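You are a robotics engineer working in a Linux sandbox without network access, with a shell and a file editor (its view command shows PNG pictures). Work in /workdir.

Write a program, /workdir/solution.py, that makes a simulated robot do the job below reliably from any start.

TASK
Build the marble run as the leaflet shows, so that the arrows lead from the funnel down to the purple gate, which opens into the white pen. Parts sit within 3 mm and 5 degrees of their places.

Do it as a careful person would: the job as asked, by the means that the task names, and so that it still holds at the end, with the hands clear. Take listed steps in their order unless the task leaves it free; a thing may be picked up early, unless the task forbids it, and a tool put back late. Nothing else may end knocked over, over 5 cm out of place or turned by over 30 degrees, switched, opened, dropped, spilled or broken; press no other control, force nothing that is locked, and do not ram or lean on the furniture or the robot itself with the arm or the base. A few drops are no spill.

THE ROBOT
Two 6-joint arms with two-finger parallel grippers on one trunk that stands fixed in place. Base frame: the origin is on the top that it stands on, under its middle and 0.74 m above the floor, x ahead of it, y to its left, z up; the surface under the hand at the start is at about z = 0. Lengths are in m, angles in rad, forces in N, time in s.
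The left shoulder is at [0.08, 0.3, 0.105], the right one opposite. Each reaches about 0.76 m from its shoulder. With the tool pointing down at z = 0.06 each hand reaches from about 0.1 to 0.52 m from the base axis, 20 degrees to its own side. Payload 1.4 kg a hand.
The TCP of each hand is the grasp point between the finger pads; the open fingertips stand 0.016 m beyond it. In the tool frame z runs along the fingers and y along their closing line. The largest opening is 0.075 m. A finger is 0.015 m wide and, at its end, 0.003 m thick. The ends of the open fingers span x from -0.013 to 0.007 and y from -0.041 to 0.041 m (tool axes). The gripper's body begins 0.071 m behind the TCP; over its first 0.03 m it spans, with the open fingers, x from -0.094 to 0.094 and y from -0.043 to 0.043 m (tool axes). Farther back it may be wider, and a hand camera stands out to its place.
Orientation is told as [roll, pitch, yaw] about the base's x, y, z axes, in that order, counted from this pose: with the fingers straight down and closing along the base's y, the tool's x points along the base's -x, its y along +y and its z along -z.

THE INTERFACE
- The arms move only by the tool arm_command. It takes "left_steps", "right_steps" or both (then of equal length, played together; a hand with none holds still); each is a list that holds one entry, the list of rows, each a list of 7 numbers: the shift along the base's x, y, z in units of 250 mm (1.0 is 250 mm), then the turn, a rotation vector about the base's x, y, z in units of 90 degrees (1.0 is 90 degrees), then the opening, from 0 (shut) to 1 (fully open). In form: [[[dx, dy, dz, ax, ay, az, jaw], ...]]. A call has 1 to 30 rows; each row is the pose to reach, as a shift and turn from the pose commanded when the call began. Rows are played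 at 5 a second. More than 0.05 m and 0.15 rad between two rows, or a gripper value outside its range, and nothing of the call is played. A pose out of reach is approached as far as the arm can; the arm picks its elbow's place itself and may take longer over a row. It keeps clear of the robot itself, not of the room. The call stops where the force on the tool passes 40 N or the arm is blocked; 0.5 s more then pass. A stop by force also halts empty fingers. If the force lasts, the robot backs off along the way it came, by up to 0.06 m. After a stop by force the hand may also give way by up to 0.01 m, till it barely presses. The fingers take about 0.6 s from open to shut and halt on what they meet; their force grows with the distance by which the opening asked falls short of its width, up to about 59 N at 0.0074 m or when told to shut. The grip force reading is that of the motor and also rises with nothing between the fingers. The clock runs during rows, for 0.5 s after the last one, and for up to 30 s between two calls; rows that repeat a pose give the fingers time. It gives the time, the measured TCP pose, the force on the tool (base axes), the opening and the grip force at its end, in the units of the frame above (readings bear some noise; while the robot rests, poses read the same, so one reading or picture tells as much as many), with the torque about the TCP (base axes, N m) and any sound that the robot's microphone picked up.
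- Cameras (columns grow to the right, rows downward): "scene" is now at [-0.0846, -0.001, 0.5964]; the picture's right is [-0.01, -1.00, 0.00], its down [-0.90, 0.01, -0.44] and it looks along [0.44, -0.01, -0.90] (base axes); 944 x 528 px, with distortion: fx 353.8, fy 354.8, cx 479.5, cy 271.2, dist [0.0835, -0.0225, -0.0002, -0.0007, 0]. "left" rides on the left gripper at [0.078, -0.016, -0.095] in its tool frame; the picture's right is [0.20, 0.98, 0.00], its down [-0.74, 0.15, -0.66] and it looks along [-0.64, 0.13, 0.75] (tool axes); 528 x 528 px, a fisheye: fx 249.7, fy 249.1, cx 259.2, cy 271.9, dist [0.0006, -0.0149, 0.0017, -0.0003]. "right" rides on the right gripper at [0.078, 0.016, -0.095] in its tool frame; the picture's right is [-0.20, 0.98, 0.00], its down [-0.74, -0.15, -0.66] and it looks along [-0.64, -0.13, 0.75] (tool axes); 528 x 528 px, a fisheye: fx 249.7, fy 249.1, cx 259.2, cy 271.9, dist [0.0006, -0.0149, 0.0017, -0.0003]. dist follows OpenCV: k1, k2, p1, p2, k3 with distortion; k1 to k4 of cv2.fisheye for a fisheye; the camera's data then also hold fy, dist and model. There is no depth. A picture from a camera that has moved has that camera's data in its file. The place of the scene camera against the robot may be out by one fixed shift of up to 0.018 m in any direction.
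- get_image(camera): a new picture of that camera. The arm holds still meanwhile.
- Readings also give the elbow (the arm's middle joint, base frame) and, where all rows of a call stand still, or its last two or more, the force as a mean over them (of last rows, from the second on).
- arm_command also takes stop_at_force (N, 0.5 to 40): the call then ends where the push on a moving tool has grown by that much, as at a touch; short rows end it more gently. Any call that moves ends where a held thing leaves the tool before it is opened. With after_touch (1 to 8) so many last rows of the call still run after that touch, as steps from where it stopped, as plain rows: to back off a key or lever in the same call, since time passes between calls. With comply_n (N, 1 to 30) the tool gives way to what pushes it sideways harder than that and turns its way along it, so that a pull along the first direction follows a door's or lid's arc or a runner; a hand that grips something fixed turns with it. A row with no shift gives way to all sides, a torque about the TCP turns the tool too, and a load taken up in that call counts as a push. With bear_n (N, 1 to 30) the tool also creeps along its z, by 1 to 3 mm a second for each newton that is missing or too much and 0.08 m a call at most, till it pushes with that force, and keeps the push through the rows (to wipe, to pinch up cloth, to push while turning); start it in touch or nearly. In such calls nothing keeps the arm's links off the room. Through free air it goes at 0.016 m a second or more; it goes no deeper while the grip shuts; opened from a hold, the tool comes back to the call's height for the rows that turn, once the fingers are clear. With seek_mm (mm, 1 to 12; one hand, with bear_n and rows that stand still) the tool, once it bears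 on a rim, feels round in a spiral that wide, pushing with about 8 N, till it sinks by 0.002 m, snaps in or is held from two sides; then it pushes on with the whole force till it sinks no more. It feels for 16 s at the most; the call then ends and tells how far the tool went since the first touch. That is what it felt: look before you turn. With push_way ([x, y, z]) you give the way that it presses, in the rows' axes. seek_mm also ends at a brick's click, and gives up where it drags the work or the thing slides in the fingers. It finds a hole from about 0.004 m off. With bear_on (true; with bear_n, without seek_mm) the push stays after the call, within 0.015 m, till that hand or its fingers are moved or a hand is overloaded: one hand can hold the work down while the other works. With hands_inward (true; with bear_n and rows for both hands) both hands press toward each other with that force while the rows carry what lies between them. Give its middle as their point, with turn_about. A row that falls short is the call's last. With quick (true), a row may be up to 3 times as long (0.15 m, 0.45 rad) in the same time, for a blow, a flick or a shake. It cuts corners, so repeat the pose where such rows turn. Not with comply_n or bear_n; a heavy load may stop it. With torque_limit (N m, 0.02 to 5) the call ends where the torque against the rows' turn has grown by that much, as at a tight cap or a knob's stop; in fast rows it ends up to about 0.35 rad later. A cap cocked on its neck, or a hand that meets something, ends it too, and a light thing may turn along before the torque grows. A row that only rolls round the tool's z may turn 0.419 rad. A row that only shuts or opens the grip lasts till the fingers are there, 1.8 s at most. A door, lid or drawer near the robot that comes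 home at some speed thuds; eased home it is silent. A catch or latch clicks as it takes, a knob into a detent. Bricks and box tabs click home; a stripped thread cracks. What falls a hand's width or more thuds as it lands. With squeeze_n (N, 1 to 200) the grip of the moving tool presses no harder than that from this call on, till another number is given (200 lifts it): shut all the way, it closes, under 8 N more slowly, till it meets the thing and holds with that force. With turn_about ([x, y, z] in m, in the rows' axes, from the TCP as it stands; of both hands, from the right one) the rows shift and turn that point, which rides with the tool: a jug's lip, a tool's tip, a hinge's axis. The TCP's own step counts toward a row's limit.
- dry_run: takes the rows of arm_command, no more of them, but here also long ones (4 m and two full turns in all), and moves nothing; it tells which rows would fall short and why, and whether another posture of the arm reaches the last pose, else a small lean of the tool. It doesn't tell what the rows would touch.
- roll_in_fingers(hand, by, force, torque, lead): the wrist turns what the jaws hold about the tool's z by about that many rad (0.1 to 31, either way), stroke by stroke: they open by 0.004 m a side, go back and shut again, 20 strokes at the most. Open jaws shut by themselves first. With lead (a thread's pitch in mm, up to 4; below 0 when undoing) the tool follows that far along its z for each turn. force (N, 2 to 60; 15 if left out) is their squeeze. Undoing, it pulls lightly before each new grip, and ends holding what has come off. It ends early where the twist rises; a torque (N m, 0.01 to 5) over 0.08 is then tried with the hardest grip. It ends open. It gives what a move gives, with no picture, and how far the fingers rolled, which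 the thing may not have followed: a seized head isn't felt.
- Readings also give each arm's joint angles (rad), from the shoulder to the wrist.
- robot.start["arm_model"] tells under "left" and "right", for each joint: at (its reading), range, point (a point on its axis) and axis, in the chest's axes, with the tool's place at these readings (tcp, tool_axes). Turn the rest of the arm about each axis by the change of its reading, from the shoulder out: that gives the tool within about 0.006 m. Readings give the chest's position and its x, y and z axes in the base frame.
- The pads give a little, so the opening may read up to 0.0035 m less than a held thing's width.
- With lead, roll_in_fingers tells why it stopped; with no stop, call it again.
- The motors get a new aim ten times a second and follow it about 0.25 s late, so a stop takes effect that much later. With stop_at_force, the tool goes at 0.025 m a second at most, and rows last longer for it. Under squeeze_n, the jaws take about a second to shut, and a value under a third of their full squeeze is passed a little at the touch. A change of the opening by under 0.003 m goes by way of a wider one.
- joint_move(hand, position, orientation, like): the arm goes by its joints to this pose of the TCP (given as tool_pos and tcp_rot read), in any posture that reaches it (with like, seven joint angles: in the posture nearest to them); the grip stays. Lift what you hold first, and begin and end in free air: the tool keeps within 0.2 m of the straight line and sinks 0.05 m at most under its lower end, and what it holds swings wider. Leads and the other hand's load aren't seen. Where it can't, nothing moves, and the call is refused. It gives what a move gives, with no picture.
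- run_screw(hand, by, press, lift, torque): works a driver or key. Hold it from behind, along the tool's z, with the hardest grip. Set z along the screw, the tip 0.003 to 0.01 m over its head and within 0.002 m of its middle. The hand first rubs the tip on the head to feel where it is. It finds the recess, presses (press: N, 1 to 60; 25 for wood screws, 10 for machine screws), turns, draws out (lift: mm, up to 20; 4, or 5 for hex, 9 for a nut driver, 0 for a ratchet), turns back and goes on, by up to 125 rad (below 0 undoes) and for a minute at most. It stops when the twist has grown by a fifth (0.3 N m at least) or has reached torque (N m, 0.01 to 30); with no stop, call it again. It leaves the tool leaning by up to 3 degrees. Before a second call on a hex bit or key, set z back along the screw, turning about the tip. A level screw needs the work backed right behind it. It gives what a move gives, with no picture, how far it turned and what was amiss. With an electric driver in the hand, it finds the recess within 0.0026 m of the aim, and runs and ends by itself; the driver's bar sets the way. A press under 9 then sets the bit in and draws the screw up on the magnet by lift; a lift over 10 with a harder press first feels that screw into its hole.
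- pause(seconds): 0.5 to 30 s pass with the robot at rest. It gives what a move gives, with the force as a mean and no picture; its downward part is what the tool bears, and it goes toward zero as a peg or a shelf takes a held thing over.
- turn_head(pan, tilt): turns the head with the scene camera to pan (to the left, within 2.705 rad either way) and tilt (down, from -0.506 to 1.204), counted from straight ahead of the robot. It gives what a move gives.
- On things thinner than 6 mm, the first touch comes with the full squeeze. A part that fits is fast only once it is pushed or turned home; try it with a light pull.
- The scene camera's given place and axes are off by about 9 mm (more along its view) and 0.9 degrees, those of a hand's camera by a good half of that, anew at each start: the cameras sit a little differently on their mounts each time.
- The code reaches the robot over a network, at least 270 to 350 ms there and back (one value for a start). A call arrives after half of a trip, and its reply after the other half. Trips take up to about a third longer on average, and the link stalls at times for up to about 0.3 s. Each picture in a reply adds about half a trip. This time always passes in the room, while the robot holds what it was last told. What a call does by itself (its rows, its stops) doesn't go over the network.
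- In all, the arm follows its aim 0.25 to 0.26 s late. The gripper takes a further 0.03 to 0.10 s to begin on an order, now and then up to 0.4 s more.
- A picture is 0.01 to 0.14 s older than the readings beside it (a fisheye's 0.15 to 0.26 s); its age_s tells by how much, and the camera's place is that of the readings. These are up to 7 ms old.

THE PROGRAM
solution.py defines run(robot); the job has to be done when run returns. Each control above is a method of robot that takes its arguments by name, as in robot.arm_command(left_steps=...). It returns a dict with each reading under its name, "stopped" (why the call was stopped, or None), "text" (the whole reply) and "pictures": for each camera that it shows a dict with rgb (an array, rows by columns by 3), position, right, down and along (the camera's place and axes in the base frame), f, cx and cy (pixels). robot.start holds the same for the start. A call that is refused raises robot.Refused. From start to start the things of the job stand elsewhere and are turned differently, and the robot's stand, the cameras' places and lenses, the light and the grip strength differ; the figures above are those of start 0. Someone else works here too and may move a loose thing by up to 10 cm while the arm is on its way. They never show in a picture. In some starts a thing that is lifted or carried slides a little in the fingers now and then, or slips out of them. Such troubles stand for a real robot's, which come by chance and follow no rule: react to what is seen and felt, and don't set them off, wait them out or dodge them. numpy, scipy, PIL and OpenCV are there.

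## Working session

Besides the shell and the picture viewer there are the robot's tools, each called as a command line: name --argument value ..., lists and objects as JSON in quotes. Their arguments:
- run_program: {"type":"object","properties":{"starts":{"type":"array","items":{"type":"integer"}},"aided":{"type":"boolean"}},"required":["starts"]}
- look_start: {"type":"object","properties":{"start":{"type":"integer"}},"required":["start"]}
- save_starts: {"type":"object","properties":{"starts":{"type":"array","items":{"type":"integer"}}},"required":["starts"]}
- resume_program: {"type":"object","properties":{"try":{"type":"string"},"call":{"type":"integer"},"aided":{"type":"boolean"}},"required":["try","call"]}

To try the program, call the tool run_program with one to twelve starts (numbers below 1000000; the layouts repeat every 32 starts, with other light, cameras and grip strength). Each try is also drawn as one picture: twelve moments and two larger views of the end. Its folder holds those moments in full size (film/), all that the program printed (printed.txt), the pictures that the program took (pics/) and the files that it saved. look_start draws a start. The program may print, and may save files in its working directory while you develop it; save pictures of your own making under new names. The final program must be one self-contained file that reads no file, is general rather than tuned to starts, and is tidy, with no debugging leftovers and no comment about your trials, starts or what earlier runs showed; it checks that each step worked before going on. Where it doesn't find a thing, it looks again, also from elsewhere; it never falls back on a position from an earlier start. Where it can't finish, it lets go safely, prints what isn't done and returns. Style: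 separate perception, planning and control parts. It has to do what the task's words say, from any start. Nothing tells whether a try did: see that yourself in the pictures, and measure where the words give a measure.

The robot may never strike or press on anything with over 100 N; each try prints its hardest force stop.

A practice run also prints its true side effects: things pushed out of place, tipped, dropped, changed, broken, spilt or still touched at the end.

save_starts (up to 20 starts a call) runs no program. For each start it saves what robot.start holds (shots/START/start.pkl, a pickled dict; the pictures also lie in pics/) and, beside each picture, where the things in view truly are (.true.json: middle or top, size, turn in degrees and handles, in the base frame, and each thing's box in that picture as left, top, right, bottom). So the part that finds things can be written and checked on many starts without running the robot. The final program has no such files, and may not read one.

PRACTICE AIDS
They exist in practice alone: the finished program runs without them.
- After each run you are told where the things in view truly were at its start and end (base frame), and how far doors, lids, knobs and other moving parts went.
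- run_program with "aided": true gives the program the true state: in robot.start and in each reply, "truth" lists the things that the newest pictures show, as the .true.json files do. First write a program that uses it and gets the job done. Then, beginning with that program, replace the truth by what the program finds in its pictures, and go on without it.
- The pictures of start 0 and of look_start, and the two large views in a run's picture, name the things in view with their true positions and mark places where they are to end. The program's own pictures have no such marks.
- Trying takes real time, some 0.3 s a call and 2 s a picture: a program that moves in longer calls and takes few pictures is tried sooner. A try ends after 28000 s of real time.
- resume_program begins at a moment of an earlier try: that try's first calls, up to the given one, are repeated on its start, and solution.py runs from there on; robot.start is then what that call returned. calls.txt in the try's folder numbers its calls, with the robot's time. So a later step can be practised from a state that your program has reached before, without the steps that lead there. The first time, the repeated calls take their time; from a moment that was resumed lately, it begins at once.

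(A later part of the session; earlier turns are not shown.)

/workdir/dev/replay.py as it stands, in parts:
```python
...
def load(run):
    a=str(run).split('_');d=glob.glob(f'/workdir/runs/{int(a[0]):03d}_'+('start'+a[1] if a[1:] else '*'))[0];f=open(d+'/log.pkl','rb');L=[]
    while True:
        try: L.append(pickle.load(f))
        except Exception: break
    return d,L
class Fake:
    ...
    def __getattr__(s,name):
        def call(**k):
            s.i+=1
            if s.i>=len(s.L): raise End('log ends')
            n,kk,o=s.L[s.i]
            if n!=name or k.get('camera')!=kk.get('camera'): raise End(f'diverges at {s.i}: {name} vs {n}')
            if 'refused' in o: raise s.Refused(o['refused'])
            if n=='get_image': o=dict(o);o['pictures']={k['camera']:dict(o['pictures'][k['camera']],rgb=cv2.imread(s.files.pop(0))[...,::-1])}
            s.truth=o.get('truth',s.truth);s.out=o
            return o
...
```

```bash
cd /workdir/dev; python3 t2.py 10_5 1 300 | grep -B1 -A0 -E "seat/seat|let_go|CLICK" | cut -c1-150 | grep -v '^--' | head -70; python3 - <<'E'
import sys;sys.path.insert(0,'/workdir/dev')
from replay import *
d,L=load('10_5');print({k for n,_,o in L for k in o});print({l.split(':')[0] for n,_,o in L for l in o.get('text','').split('\n')})
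E
```

```text
43   look sup0.87 rel[-0.1  0.6 17.3] lean0.2 [[2.9, -1.8, -0.3], [2.6, -0.8, -0.0]] [[0.038, 0.087]]
44 r seat/seat 5  rel[0.9 0.7 9.2] lean0.3 yaw0.0 F [-0. -0.  2.] lag [ -1.  12.  17. -17.  -3.  -8.] w43.0  
45 r seat/seat 3  rel[ 0.9  0.9 15.5] lean0.3 yaw0.1 F [-1.  0. -1.] lag [  2. -16. -16.   7.  -1.  -3.] w43.0  
51   look sup0.89 rel[-0.4 -0.6 17.4] lean0.0 [[3.5, -1.9, -1.2], [2.6, -0.8, -0.0]] [[0.038, 0.087]]
52 r seat/seat 5  rel[0.6 0.1 5.3] lean0.2 yaw-0.3 F [-1. -2. -0.] lag [-1.  8. 10. -6.  9. -3.] w43.0  
53 r seat/seat 5  rel[ 1.2 -0.2 -0.3] lean0.4 yaw0.1 F [ 1.  3. 10.] lag [  1.  37.  30. -24. -16.   7.] w43.0  
55   look sup0.83 rel[ 0.5 -0.2  0.3] lean0.3 [[3.3, -1.5, -1.3], [2.6, -0.8, -0.0]] [[0.021, 0.07]]
56 r relax/let_go 2  rel[0.7 0.1 0.3] lean0.3 yaw0.0 F [3. 4. 1.] lag [ 2. -4. -1.  2.  1. -0.] w43.0  
57 r set_opening/let_go 1  rel[ 0.6 -0.2  0.3] lean0.3 yaw0.0 F [0. 1. 0.] lag [ 0. -4. -1.  0.  2. -0.] w73.9  
58 r let_go/seat 5  rel[0. 0. 0.] lean0.0 yaw0.0 F [-1.  0. -3.] lag [ -6.  -6. -19.   9.  -1.   8.] w73.9  
84   look sup0.74 rel[ 0.9  0.4 17.1] lean0.1 [[2.0, -0.8, -0.5], [2.6, -0.7, -0.0]] [[0.037, 0.087]]
85 r seat/seat 5  rel[-0.6  0.1  4. ] lean0.1 F [ 3. -0.  0.] lag [ 1. 12.  8. -4.  9. -3.] w42.8  
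86 r seat/seat 5  rel[ 0.2 -0.  -0.4] lean0.1 F [-2.  2. 12.] lag [ -7.  29.  27. -38.   2.   6.] w42.8  
88   look sup0.76 rel[0.4 0.2 0.9] lean0.2 [[2.5, -1.0, -0.7], [2.6, -0.7, -0.0]] [[0.021, 0.07]]
89 r relax/let_go 2  rel[ 0.1 -0.1  0.7] lean0.2 F [0. 0. 0.] lag [-3.  1. -2.  1. -0.  2.] w42.8  
90 r set_opening/let_go 1  rel[ 0.1 -0.1  0.5] lean0.2 F [-0. -1.  0.] lag [-4.  2. -4.  3. -1.  1.] w73.7  
91 r let_go/seat 6  rel[0. 0. 0.] lean0.0 F [-1.  0. -2.] lag [ -5. -11.  -6.   2.  -1.   5.] w73.7  
110   look sup0.81 rel[-0.3  0.2 16.7] lean0.2 [[3.0, -1.7, -0.9], [2.7, -0.6, 0.0]] [[0.037, 0.086]]
111 r seat/seat 5  rel[0.1 0.  6.3] lean0.3 F [1. 1. 1.] lag [-2. 10.  8. -7. -4.  6.] w42.6  
112 r seat/seat 5  rel[ 0.7 -0.1 -0.2] lean0.3 F [-1. -0.  9.] lag [  0.  33.  23. -34.  -4.   5.] w42.6  
114   look sup0.82 rel[0.3 0.1 0.4] lean0.3 [[2.3, -1.0, -1.2], [2.7, -0.6, 0.0]] [[0.021, 0.07]]
115 r relax/let_go 2  rel[0.2 0.1 0.5] lean0.3 F [-0. -1. -1.] lag [-2. -6. -5.  2. -1.  3.] w42.6  
116 r set_opening/let_go 1  rel[0.3 0.2 0.6] lean0.3 F [ 0. -1. -1.] lag [-2. -6. -5.  2. -0.  3.] w73.7  
117 r let_go/seat 6  rel[-0.  0. -0.] lean0.0 F [-0.  1. -2.] lag [ -5.  -8. -17.  14.  -2.   6.] w73.7  
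168   look sup0.76 rel[-0.7  0.5 17.1] lean0.1 [[5.0, -0.0, -0.8], [5.3, 0.7, -0.0]] [[0.075, 0.125], [0.021, 0.07]]
169 l seat/seat 5  rel[0.  0.1 2.5] lean0.1 F [ 2. -5.  1.] lag [  2. -16.  -1.   0.   2.  -4.] w42.7  
170 l seat/seat 4  rel[-0.   0.6 -0.5] lean0.2 F [-1.  1. 10.] lag [ 2. 60. 40. 21. -2.  7.] w42.7  
172   look sup0.76 rel[-0.3  0.4  0.9] lean0.1 [[5.4, -0.1, -0.9], [5.3, 0.7, -0.0]] [[0.059, 0.108], [0.021, 0.07]]
173 l relax/let_go 2  rel[-0.1 -0.5  1.3] lean0.3 F [ 2. -1.  1.] lag [-1. -2. -3.  2.  3. -1.] w42.7  
174 l set_opening/let_go 1  rel[-0.2 -0.1  0.9] lean0.2 F [-1.  2. -0.] lag [ 0. -1. -5.  1.  1. -2.] w73.7  
175 l let_go/seat 5  rel[0. 0. 0.] lean0.0 F [ 0. -0. -1.] lag [  2. -11. -20.  11.  -1.  -8.] w73.7  
195   look sup0.92 rel[-0.1  0.6 16.6] lean0.2 [[5.3, 0.3, -0.4], [5.3, 0.7, -0.0]] [[0.074, 0.124]]
196 r seat/seat 5  rel[0.1 0.3 3.3] lean0.3 yaw0.2 F [ 1. -1.  1.] lag [  5.   8.   4. -10.  -6.   5.] w27.2  
197 r seat/seat 4  rel[-0.2  0.2  0.3] lean0.2 yaw0.1 F [1. 1. 8.] lag [-5. 17. 25. -8.  5. -7.] w27.2  
199   look sup0.93 rel[0.1 0.6 1.1] lean0.2 [[5.4, 0.3, -0.9], [5.3, 0.7, -0.0]] [[0.059, 0.108]]
200 r relax/let_go 2  rel[-0.1  0.3  1. ] lean0.2 yaw-0.0 F [-0. -1.  1.] lag [-1.  3. -1. -3. -1.  3.] w27.2  
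201 r set_opening/let_go 1  rel[-0.1  0.3  1. ] lean0.2 yaw-0.0 F [-1. -0.  0.] lag [-1.  3. -1. -3. -1.  3.] w58.5  
202 r let_go/seat 5  rel[ 0. -0.  0.] lean0.0 yaw0.0 F [-0.  0. -1.] lag [ -2.  -5. -13.   4.  -3.   6.] w58.5  
239   look sup0.81 rel[-0.4 -0.1 17.1] lean0.1 [[5.8, -0.2, -0.9], [5.6, 0.8, -0.0]] [[0.114, 0.163]]
240 l seat/seat 5  rel[ 0.6 -0.8  6.4] lean0.3 F [ 1. -1.  1.] lag [ 1. -9. 10. -7.  1.  1.] w42.6  
241 l seat/seat 5  rel[ 0.7  0.3 -0.4] lean0.3 F [1. 0. 9.] lag [  5.  36.  35.  24. -10.  -2.] w42.6  
243   look sup0.79 rel[ 0.5 -0.1  0.6] lean0.1 [[5.6, -0.2, -1.3], [5.6, 0.8, -0.0]] [[0.097, 0.146]]
244 l relax/let_go 2  rel[ 0.4 -0.5  0.8] lean0.1 F [-0.  1. -1.] lag [ 0. -3. -4. -1. -0. -1.] w42.6  
245 l set_opening/let_go 1  rel[ 0.5 -0.6  0.9] lean0.2 F [-1.  1. -0.] lag [ 1. -1. -6.  2. -0. -1.] w73.5  
246 l let_go/seat 6  rel[ 0. -0. -0.] lean0.0 F [ 0. -1. -1.] lag [  1. -20.   1.   1.  -6.  -1.] w73.5  
{'time', 'left_elbow', 'truth', 'taken', 'stopped', 'chest axes', 'text', 'left_joint angles', 'right_force', "left joints allow a turn about the tool's z of", 'left_mean force', 'right_mean force', 'right_ft_torque', 'right_elbow', 'head pan, tilt', 'right_grasp_force', 'chest position', 'right_grip_width', "right joints allow a turn about the tool's z of", 'right_tool_pos', 'left_grasp_force', 'left_ft_torque', 'right_tcp_rot', 'left_force', 'left_tool_pos', 'left_grip_width', 'left_tcp_rot', 'right_joint angles', 'pictures', 'arm_model'}
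{'time', 'left_elbow', 'taken', 'chest axes', 'right_force', 'left_joint angles', "left joints allow a turn about the tool's z of", 'left_mean force', 'right_mean force', 'right_ft_torque', 'right_elbow', 'head pan, tilt', 'right_grasp_force', 'chest position', 'right_grip_width', "right joints allow a turn about the tool's z of", 'right_tool_pos', 'left_grasp_force', 'left_ft_torque', 'right_tcp_rot', 'left_force', 'left_tool_pos', 'left_grip_width', 'left_tcp_rot', 'right_joint angles'}
```

```bash
cd /workdir; ls runs/010_start5 runs/010_start5/film; python3 -c "
import cv2;print(cv2.imread('runs/010_start5/film.png').shape)"
```

```text
runs/010_start5:
calls.txt
film
film.png
log.pkl
pics
printed.txt
solution.py

runs/010_start5/film:
00_0s.png
01_24s.png
02_47s.png
03_82s.png
04_105s.png
05_133s.png
06_162s.png
07_202s.png
08_241s.png
09_323s.png
10_384s.png
11_450s.png
(1000, 1280, 3)
```

View /workdir/runs/010_start5/film.png

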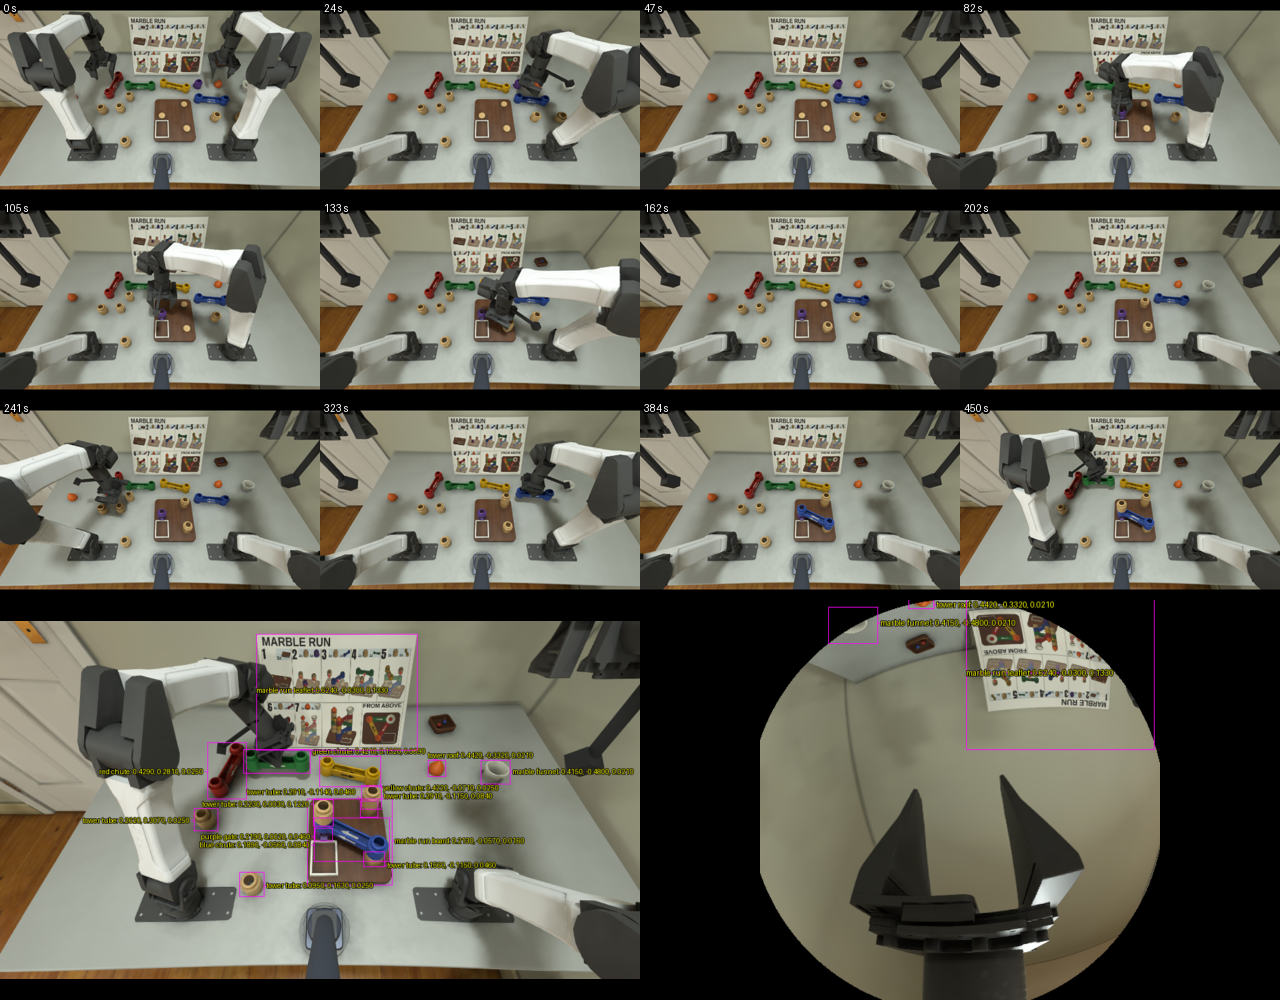

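```bash
cd /workdir; ls runs/010_start5/pics | tail -24 | grep png | tr '\n' ' '; python3 - <<'E'
import cv2,numpy as np,glob
F=sorted(glob.glob('/workdir/runs/010_start5/pics/*.png'));o=[]
for n in(172,176,243,59):
    f=min([f for f in F if 'scene' not in f],key=lambda f:abs(int(f.split('/')[-1][:3])-n-1))
    o.append(cv2.resize(cv2.imread(f)[::-1,::-1][190:450,170:370],None,fx=2.4,fy=2.4,interpolation=cv2.INTER_CUBIC))
cv2.imwrite('/workdir/v/a.jpg',np.hstack(o))
E
```

```text
250_left.png 252_scene.png 254_left.png 262_left.png 264_left.png 270_left.png 274_left.png 278_left.png 283_left.png 285_scene.png 288_left.png 297_left.png 
```

View /workdir/v/a.jpg

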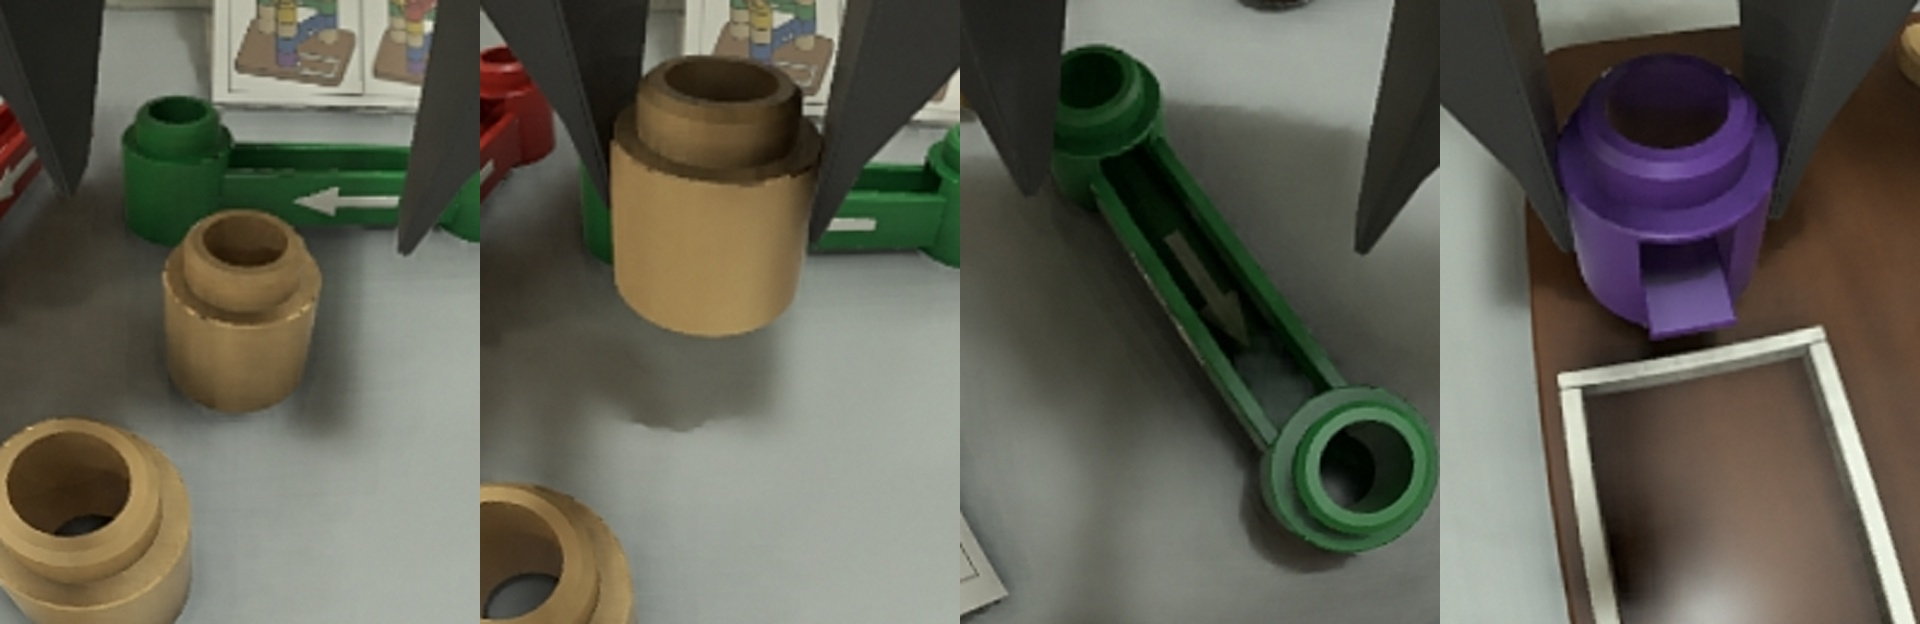

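```bash
cd /workdir/dev; python3 - <<'E'
from replay import *
d,L=load('10_5');F=sorted(f for f in glob.glob(d+'/pics/*.png') if '/000_' not in f);idx=[i for i,l in enumerate(L) if l[0]=='get_image'];o=[]
for n in(172,176,243,247):
    o.append(cv2.resize(cv2.imread(F[idx.index(n)])[::-1,::-1][220:480,170:370],None,fx=2.4,fy=2.4,interpolation=cv2.INTER_CUBIC))
cv2.imwrite('/workdir/v/a.jpg',np.hstack(o))
E
```

```text
(no output)
```

View /workdir/v/a.jpg

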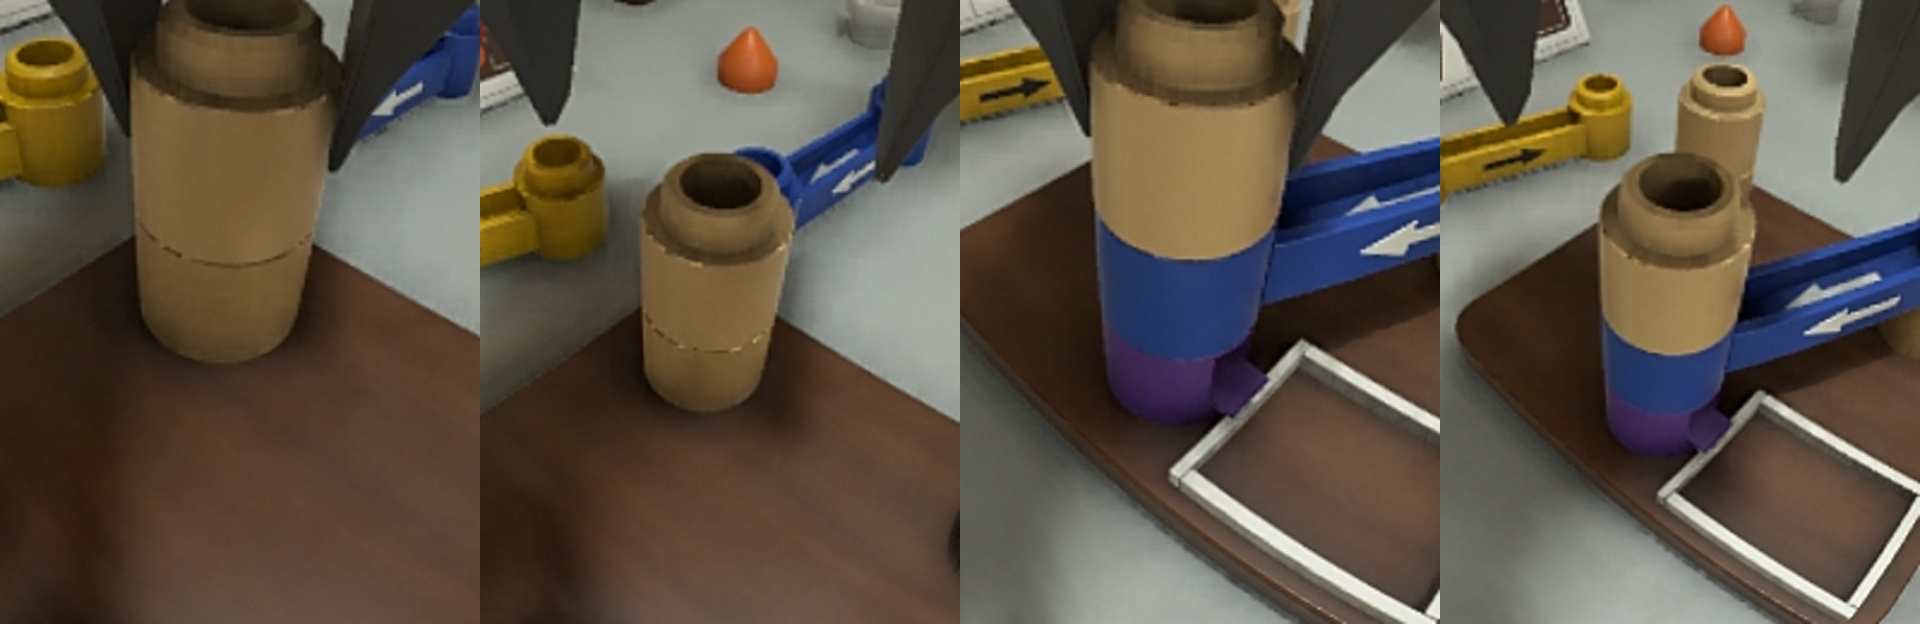

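```bash
cd /workdir/dev; ls; wc -l src/*.py; cat build.sh; cat src/00_head.py src/10_shape.py src/20_kit.py
```

```text
P.json
P_gamma.json
__pycache__
all_plan.sh
an1.py
an2.py
an3.py
an4.py
an5.py
an6.py
an7.py
an8.py
an9.py
base.py
build.sh
calib.py
calib2.py
col.py
crops.py
fing.py
fing2.py
hook.py
kin0.py
lay.py
leaf.py
leaf2.py
lib.py
mont.py
rect.py
rect2.py
replay.py
sheet.py
src
survey.py
t1.py
t2.py
t3.py
t4.py
t_find.py
t_plan.py
t_why.py
t_why2.py
tile.py
tri.py
walls.py
z2.py
zoom.py
  108 src/00_head.py
  104 src/10_shape.py
  163 src/20_kit.py
   87 src/25_arm.py
   46 src/28_room.py
  215 src/30_picture.py
  120 src/33_search.py
  358 src/36_world.py
  320 src/50_plan.py
  103 src/60_control.py
  279 src/70_job.py
 1903 total
cd /workdir/dev; cat src/*.py > ../solution.py; [ "$1" = final ] || cat hook.py >> ../solution.py; python3 -c "import ast;ast.parse(open('/workdir/solution.py').read())"; wc -l ../solution.py
"""Builds the marble run of the leaflet with two soft arms and three cameras.

The file has five parts: geometry and models (the kit, the arms), perception (fits those models
to pictures), planning (grasps, hand-overs, paths), control (arm motion) and the job itself.
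Lengths are in m and angles in rad; poses are 4 x 4 matrices in the base frame.
"""
import itertools
from collections import Counter
from dataclasses import dataclass, field

import cv2
import numpy as np
from scipy.sparse.csgraph import dijkstra
from scipy.spatial import ConvexHull
from scipy.spatial.transform import Rotation

MM = 1e-3
DEG = np.pi / 180
UP = np.array([0.0, 0.0, 1.0])
HANDS = ("left", "right")
SIDE = {"left": 1.0, "right": -1.0}


# ======================================================================================
# Geometry
# ======================================================================================

def axis_turn(axis, angle):
    """Rotation matrices about the x (0), y (1) or z (2) axis; angle may be an array."""
    angle = np.asarray(angle, float)
    i, j = (axis + 1) % 3, (axis + 2) % 3
    out = np.zeros(angle.shape + (3, 3))
    out[..., axis, axis] = 1
    out[..., i, i] = out[..., j, j] = np.cos(angle)
    out[..., j, i] = np.sin(angle)
    out[..., i, j] = -out[..., j, i]
    return out


def frame(turn=np.eye(3), place=(0, 0, 0)):
    """Poses from rotation matrices and positions, which broadcast against each other."""
    turn, place = np.asarray(turn, float), np.asarray(place, float)
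    out = np.zeros(np.broadcast_shapes(turn.shape[:-2], place.shape[:-1]) + (4, 4))
    out[..., :3, :3], out[..., :3, 3], out[..., 3, 3] = turn, place, 1
    return out


def upright(x, y, z=0.0, yaw=0.0):
    return frame(axis_turn(2, yaw), np.stack(np.broadcast_arrays(x, y, z), -1))


def inverse(pose):
    turn = np.swapaxes(pose[..., :3, :3], -1, -2)
    return frame(turn, -(turn @ pose[..., :3, 3:])[..., 0])


def carry(pose, points):
    """Points (n x 3) given in the axes of one or many poses, in the outer frame."""
    return points @ np.swapaxes(pose[..., :3, :3], -1, -2) + pose[..., None, :3, 3]


def shifted(pose, shift):
    return frame(pose[..., :3, :3], pose[..., :3, 3] + shift)


def twist_pose(twist):
    """The pose of a shift and a rotation vector, given as six numbers."""
    return frame(Rotation.from_rotvec(twist[3:]).as_matrix(), twist[:3])


def pose_twist(pose):
    return np.r_[pose[:3, 3], Rotation.from_matrix(pose[:3, :3]).as_rotvec()]


def pose_step(start, end):
    """Shift and rotation vector, in base axes, that lead from one pose to another."""
    return np.r_[end[:3, 3] - start[:3, 3], Rotation.from_matrix(end[:3, :3] @ start[:3, :3].T).as_rotvec()]


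def stepped(pose, step):
    return frame(Rotation.from_rotvec(step[3:]).as_matrix() @ pose[:3, :3], pose[:3, 3] + step[:3])


def yaw_of(pose):
    return np.arctan2(pose[..., 1, 0], pose[..., 0, 0])


def lean_of(pose):
    return np.arccos(np.clip(pose[..., 2, 2], -1, 1))


def wrap(angle):
    return (angle + np.pi) % (2 * np.pi) - np.pi


def length(vectors):
    return np.sqrt((vectors * vectors).sum(-1))


def unit(vectors):
    return vectors / np.maximum(length(vectors), 1e-12)[..., None]


def ramp(value, low, high):
    """0 at low, 1 at high and clipped beyond; low may be the larger one."""
    return np.clip((value - low) / (high - low), 0, 1)


# ======================================================================================
# Models: shapes
# ======================================================================================

COLOURS = ("none", "red", "orange", "brown", "tan", "yellow", "green", "blue", "purple",
           "white", "cream", "black", "hole")
COLOUR = {name: index for index, name in enumerate(COLOURS)}
INK = COLOUR["white"], COLOUR["black"]
EDGE_SPACING = 1.5 * MM


class Shape:
    """A union of upright truncated cones and convex hulls, each of one colour.

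    cones: (colour, x, y, z0, z1, r0, r1); hulls: (colour, corners).
    """

    def __init__(self, cones=(), hulls=()):
        self.cones = np.array([cone[1:] for cone in cones], float).reshape(-1, 6)
        self.colours = np.array([COLOUR[solid[0]] for solid in (*cones, *hulls)])
        rings = sorted({(x, y, z, r) for x, y, z0, z1, r0, r1 in self.cones for z, r in ((z0, r0), (z1, r1))})
        edges = [self._ring(*ring) for ring in rings]
        self.planes = []
        for _, corners in hulls:
            planes, creases = self._hull(np.array(corners, float))
            self.planes.append(planes)
            edges += [self._line(*crease) for crease in creases]
        self.points, self.tangents = (np.concatenate(column) for column in zip(*edges))
        self.middle = (self.points.min(0) + self.points.max(0)) / 2
        self.reach = length(self.points - self.middle).max() + MM

    @staticmethod
    def _ring(x, y, z, radius):
        angle = np.linspace(0, 2 * np.pi, max(6, int(2 * np.pi * radius / EDGE_SPACING)), endpoint=False)
        cos, sin, zero = np.cos(angle), np.sin(angle), 0 * angle
        return np.c_[x + radius * cos, y + radius * sin, z + zero], np.c_[-sin, cos, zero]

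    @staticmethod
    def _line(start, end):
        count = max(1, int(length(end - start) / EDGE_SPACING))
        along = (np.arange(count)[:, None] + 0.5) / count
        return start + along * (end - start), np.tile(unit(end - start), (count, 1))

    @staticmethod
    def _hull(corners):
        hull = ConvexHull(corners)
        creases = [corners[np.delete(face, k)] for i, face in enumerate(hull.simplices)
                   for k, j in enumerate(hull.neighbors[i])
                   if i < j and hull.equations[i, :3] @ hull.equations[j, :3] < 0.9999]
        return np.unique(hull.equations.round(8), axis=0), creases

    def edges(self, eye):
        """Points and tangents of all edges, with the cones' flanks as seen from eye."""
        edges = [(self.points, self.tangents)]
        for x, y, z0, z1, r0, r1 in self.cones:
            cos = (r0 + (r1 - r0) * (eye[2] - z0) / (z1 - z0)) / max(np.hypot(eye[0] - x, eye[1] - y), 1e-6)
            if abs(cos) < 1 and z1 - z0 > MM:
                for angle in np.arctan2(eye[1] - y, eye[0] - x) + np.arccos(cos) * np.array([-1, 1]):
                    out = np.array([np.cos(angle), np.sin(angle), 0])
                    edges.append(self._line(np.array([x, y, z0]) + r0 * out, np.array([x, y, z1]) + r1 * out))
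        return (np.concatenate(column) for column in zip(*edges))

    def cast(self, eye, rays):
        """Distance to, and colour of, what unit rays from eye meet first (inf if nothing)."""
        with np.errstate(divide="ignore", invalid="ignore"):
            hits = np.column_stack([self._cast_cones(eye, rays)]
                                   + [self._cast_hull(planes, eye, rays) for planes in self.planes])
        return hits.min(1), self.colours[hits.argmin(1)]

    def _cast_cones(self, eye, rays):
        x, y, z0, z1, r0, r1 = self.cones.T
        ex, ey, (dx, dy, dz) = eye[0] - x, eye[1] - y, rays.T[:, :, None]
        slope = (r1 - r0) / (z1 - z0)
        radius = r0 + slope * (eye[2] - z0)
        a = dx * dx + dy * dy - (slope * dz) ** 2
        b = ex * dx + ey * dy - radius * slope * dz
        root = np.sqrt(b * b - a * (ex * ex + ey * ey - radius * radius))
        first = np.full(a.shape, np.inf)
        for t in ((-b - root) / a, (-b + root) / a):
            z = eye[2] + t * dz
            first = np.where((t > 0) & (t < first) & (z >= z0) & (z <= z1), t, first)
        for z, r in ((z0, r0), (z1, r1)):
            t = (z - eye[2]) / dz
            first = np.where((t > 0) & (t < first) & ((ex + t * dx) ** 2 + (ey + t * dy) ** 2 <= r * r), t, first)
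        return first

    @staticmethod
    def _cast_hull(planes, eye, rays):
        rate = rays @ planes[:, :3].T + 1e-12
        t = -(planes[:, :3] @ eye + planes[:, 3]) / rate
        enter, leave = np.where(rate < 0, t, -np.inf).max(1), np.where(rate > 0, t, np.inf).min(1)
        return np.where((enter < leave) & (enter > 0), enter, np.inf)


def box(colour, xs, ys, zs):
    return colour, np.array(list(itertools.product(xs, ys, zs))) * MM


def lathe(colour, profile, x=0.0, y=0.0):
    """Cones of a turned body; profile lists (height, radius) upward, in mm."""
    return [(colour, *(MM * np.array([x, y, z0, z1, r0, r1])))
            for (z0, r0), (z1, r1) in zip(profile, profile[1:]) if z1 > z0]


# ======================================================================================
# Models: the kit and the leaflet's design (sizes in mm)
# ======================================================================================

STOREY = 37 * MM
SPIGOT = 12 * MM
BOARD_TOP = 20 * MM
PEGS = {"A": (-77.5, 58.45), "B": (57.5, 58.45), "C": (-10.0, -58.45)}
LEAFLET_LEAN = 27 * DEG

# The leaflet's steps, one storey each. A chute's arrow runs from its first peg to its second;
# the gate's spout points along the board's x, into the pen.
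DESIGN = (
    (("gate", "C"), ("tube", "A"), ("tube", "B")),
    (("blue chute", "BC"), ("tube", "A")),
    (("green chute", "AB"), ("tube", "C")),
    (("yellow chute", "CA"), ("tube", "B")),
    (("red chute", "BC"), ("tube", "A")),
    (("roof", "A"), ("roof", "C"), ("funnel", "B")),
)


@dataclass(eq=False)
class Kind:
    """A sort of thing, with its origin in the middle of its foot."""
    name: str
    shape: Shape
    blocks: list           # room taken: x, y, half length, half width, corner radius, z0, z1
    probes: dict           # colour: points that show it from any side
    search_turns: np.ndarray = field(default_factory=lambda: np.zeros(1))
    headings: tuple = ()   # turns that only a detail (arrow, spout) tells apart
    sockets: tuple = (0,)  # their places along x
    grip_width: float = 44 * MM
    grip_height: float = 24 * MM
    top_grip_width: float = 44 * MM
    top_grip_height: float = 40 * MM

    @property
    def colour(self):
        return COLOURS[self.shape.colours[0]]

    @property
    def round(self):
        return len(self.search_turns) == 1 and not self.headings


def circle(radius, z, x=0.0, y=0.0):
    return [(x + radius * np.cos(angle), y + radius * np.sin(angle), z) for angle in np.arange(8) * np.pi / 4]


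def tube_cones(colour, x=0.0):
    return (lathe(colour, [(0, 21.9), (37, 21.9), (37, 16.4), (46.7, 16.4), (48.8, 14.8)], x)
            + lathe("hole", [(48.7, 11.4), (48.82, 11.4)], x))


def tube_blocks(x=0.0):
    return [(x, 0, 0, 0, 22, 0, 37), (x, 0, 0, 0, 16.5, 37, 49)]


def tube_probes(x=0.0):
    return circle(18, 3, x) + circle(18, 35, x)


def arrow(colour, place):
    """Two thin hulls; place maps (along, across, lift) to the chute's axes."""
    shaft, head = [(-22, -2.7), (-22, 2.7), (4, -2.7), (4, 2.7)], [(4, -7), (4, 7), (22, 0)]
    return [(colour, MM * np.array([place(u, v, lift) for u, v in corners for lift in (0, 0.1)]))
            for corners in (shaft, head)]


def chute(colour):
    ink = "black" if colour == "yellow" else "white"
    hulls = [box(colour, (-52, 52), ys, zs)
             for ys, zs in (((-13.9, -10), (6, 28.6)), ((10, 13.9), (6, 28.6)), ((-10, 10), (6.1, 18)))]
    hulls += arrow(ink, lambda u, v, lift: (u, v, 18 + lift))
    hulls += arrow(ink, lambda u, v, lift: (u, 13.9 + lift, 16.7 + v))
    hulls += arrow(ink, lambda u, v, lift: (u, -13.9 - lift, 16.7 + v))
    channel = [(x, y, 26) for x in (-35, -12, 12, 35) for y in (-11, 11)]
    return Kind(colour + " chute", Shape(tube_cones(colour, -67.5) + tube_cones(colour, 67.5), hulls),
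                tube_blocks(-67.5) + tube_blocks(67.5) + [(0, 0, 50, 14, 0, 6, 29)],
                {colour: tube_probes(-67.5) + tube_probes(67.5) + channel},
                np.arange(36) * 5 * DEG, (0, np.pi), (-67.5 * MM, 67.5 * MM), 28 * MM, 18 * MM)


def gate():
    spout = [(x, y, z) for y in (-8.4, 8.4) for x, z in ((29, 12.5), (29, 14.5), (18, 14), (18, 17))]
    return Kind("gate", Shape(tube_cones("purple"), [("purple", MM * np.array(spout))]),
                tube_blocks() + [(24, 0, 5, 8.5, 0, 12, 17)], {"purple": tube_probes()},
                headings=tuple(np.arange(36) * 10 * DEG), grip_height=27 * MM)


def board():
    cones = [cone for x in (-95, 95) for y in (-77, 77) for cone in lathe("brown", [(0, 20), (18, 20), (20, 18.5)], x, y)]
    cones += [cone for x, y in PEGS.values() for cone in lathe("tan", [(20, 16), (30, 16), (32, 15.4)], x, y)]
    hulls = [("brown", np.r_[box("", (-x, x), (-y, y), (0, 18))[1], box("", (-u, u), (-v, v), (20,))[1]])
             for x, y, u, v in ((115, 77, 113.5, 77), (95, 97, 95, 95.5))]
    hulls += [box("white", xs, ys, (20, 29.6)) for xs, ys in (
        ((16, 101), (-89.9, -86.4)), ((16, 101), (-30.8, -27.3)), ((16, 19.5), (-89.9, -27.3)), ((97.5, 101), (-89.9, -27.3)))]
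    rim = ([(x, y, 20) for x in np.linspace(-90, 90, 6) for y in (-92, 88)]
           + [(x, y, 20) for x in (-108, 108) for y in np.linspace(-70, 70, 5)])
    return Kind("board", Shape(cones, hulls),
                [(0, 0, 95, 77, 20, 0, 20), (58.5, -58.5, 42.5, 31.5, 0, 20, 30)]
                + [(x, y, 0, 0, 16.5, 20, 32) for x, y in PEGS.values()],
                {"brown": rim, "tan": [point for x, y in PEGS.values() for point in circle(10, 32, x, y)]},
                np.arange(90) * 4 * DEG)


def leaflet():
    """The sheet faces its own -y; it is known by the brown boards drawn on it."""
    def on_sheet(u, v):
        return u, v * np.sin(LEAFLET_LEAN), v * np.cos(LEAFLET_LEAN)

    corners = [on_sheet(u, v) for u in (-210, 210) for v in (0, 303)] + [(u, 190, 0) for u in (-210, 210)]
    drawn = [(-186, 188), (-150, 203), (-132, 200), (-108, 176), (-52, 185), (-30, 170), (30, 180), (52, 167),
             (104, 175), (132, 165), (188, 172), (-188, 30), (-130, 38), (-106, 30), (-52, 38), (-18, 32),
             (58, 50), (94, 30), (94, 60), (140, 80), (186, 70), (186, 108), (120, 28)]
    steps = [(0, on_sheet(0, v)[1] + 20, 210, 20, 0, 0, on_sheet(0, v + 38)[2]) for v in range(0, 300, 38)]
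    return Kind("leaflet", Shape([], [("white", MM * np.array(corners))]), steps,
                {"brown": [on_sheet(*point) for point in drawn]}, np.arange(-130, -49, 2) * DEG)


def dish():
    corners = [point for x in (-23, 23) for y in (-23, 23) for z in (0, 22) for point in circle(12, z, x, y)]
    return Kind("dish", Shape([], [("brown", MM * np.array(corners))]), [(0, 0, 25, 25, 12, 0, 23)],
                {"brown": [(x, y, 20) for x in (-27, 0, 27) for y in (-27, 0, 27) if x or y]}, np.arange(9) * 10 * DEG)


FULL_OPENING = 75 * MM
BOARD, LEAFLET, DISH = board(), leaflet(), dish()
PARTS = {kind.name: kind for kind in (
    *map(chute, ("red", "green", "blue", "yellow")),
    gate(),
    Kind("tube", Shape(tube_cones("tan")), tube_blocks(), {"tan": tube_probes()}),
    Kind("roof", Shape(lathe("orange", [(0, 21.9), (16.5, 21.9), (40.5, 4.3)])),
         [(0, 0, 0, 0, 22, 0, 22), (0, 0, 0, 0, 14, 22, 42)],
         {"orange": circle(18, 3) + circle(18, 15) + circle(3, 35)}, grip_height=15 * MM, top_grip_height=19 * MM),
    Kind("funnel", Shape(lathe("cream", [(0, 21.9), (19.5, 21.9), (31.8, 29.3), (42, 29.3)])
                         + lathe("hole", [(41.9, 25.8), (42.02, 25.8)])),
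         [(0, 0, 0, 0, 22, 0, 20), (0, 0, 0, 0, 29.5, 20, 42)], {},
         grip_width=59 * MM, grip_height=35 * MM, top_grip_width=59 * MM, top_grip_height=43 * MM),
)}

EXPECTED = Counter([BOARD, LEAFLET] + [PARTS[name] for name in PARTS for step in DESIGN for used, _ in step if used == name] + [DISH])


@dataclass(eq=False)
class Slot:
    """The place of one part in the design; part is what has been seated there."""
    kind: Kind
    storey: int
    pegs: str
    part: object = None

    @property
    def on_board(self):
        ends = MM * np.array([PEGS[peg] for peg in self.pegs])
        run = ends[-1] - ends[0]
        return upright(*ends.mean(0), BOARD_TOP + self.storey * STOREY, np.arctan2(run[1], run[0]))

    def __str__(self):
        return f"{self.kind.name} on {'-'.join(self.pegs)} in storey {self.storey + 1}"
```

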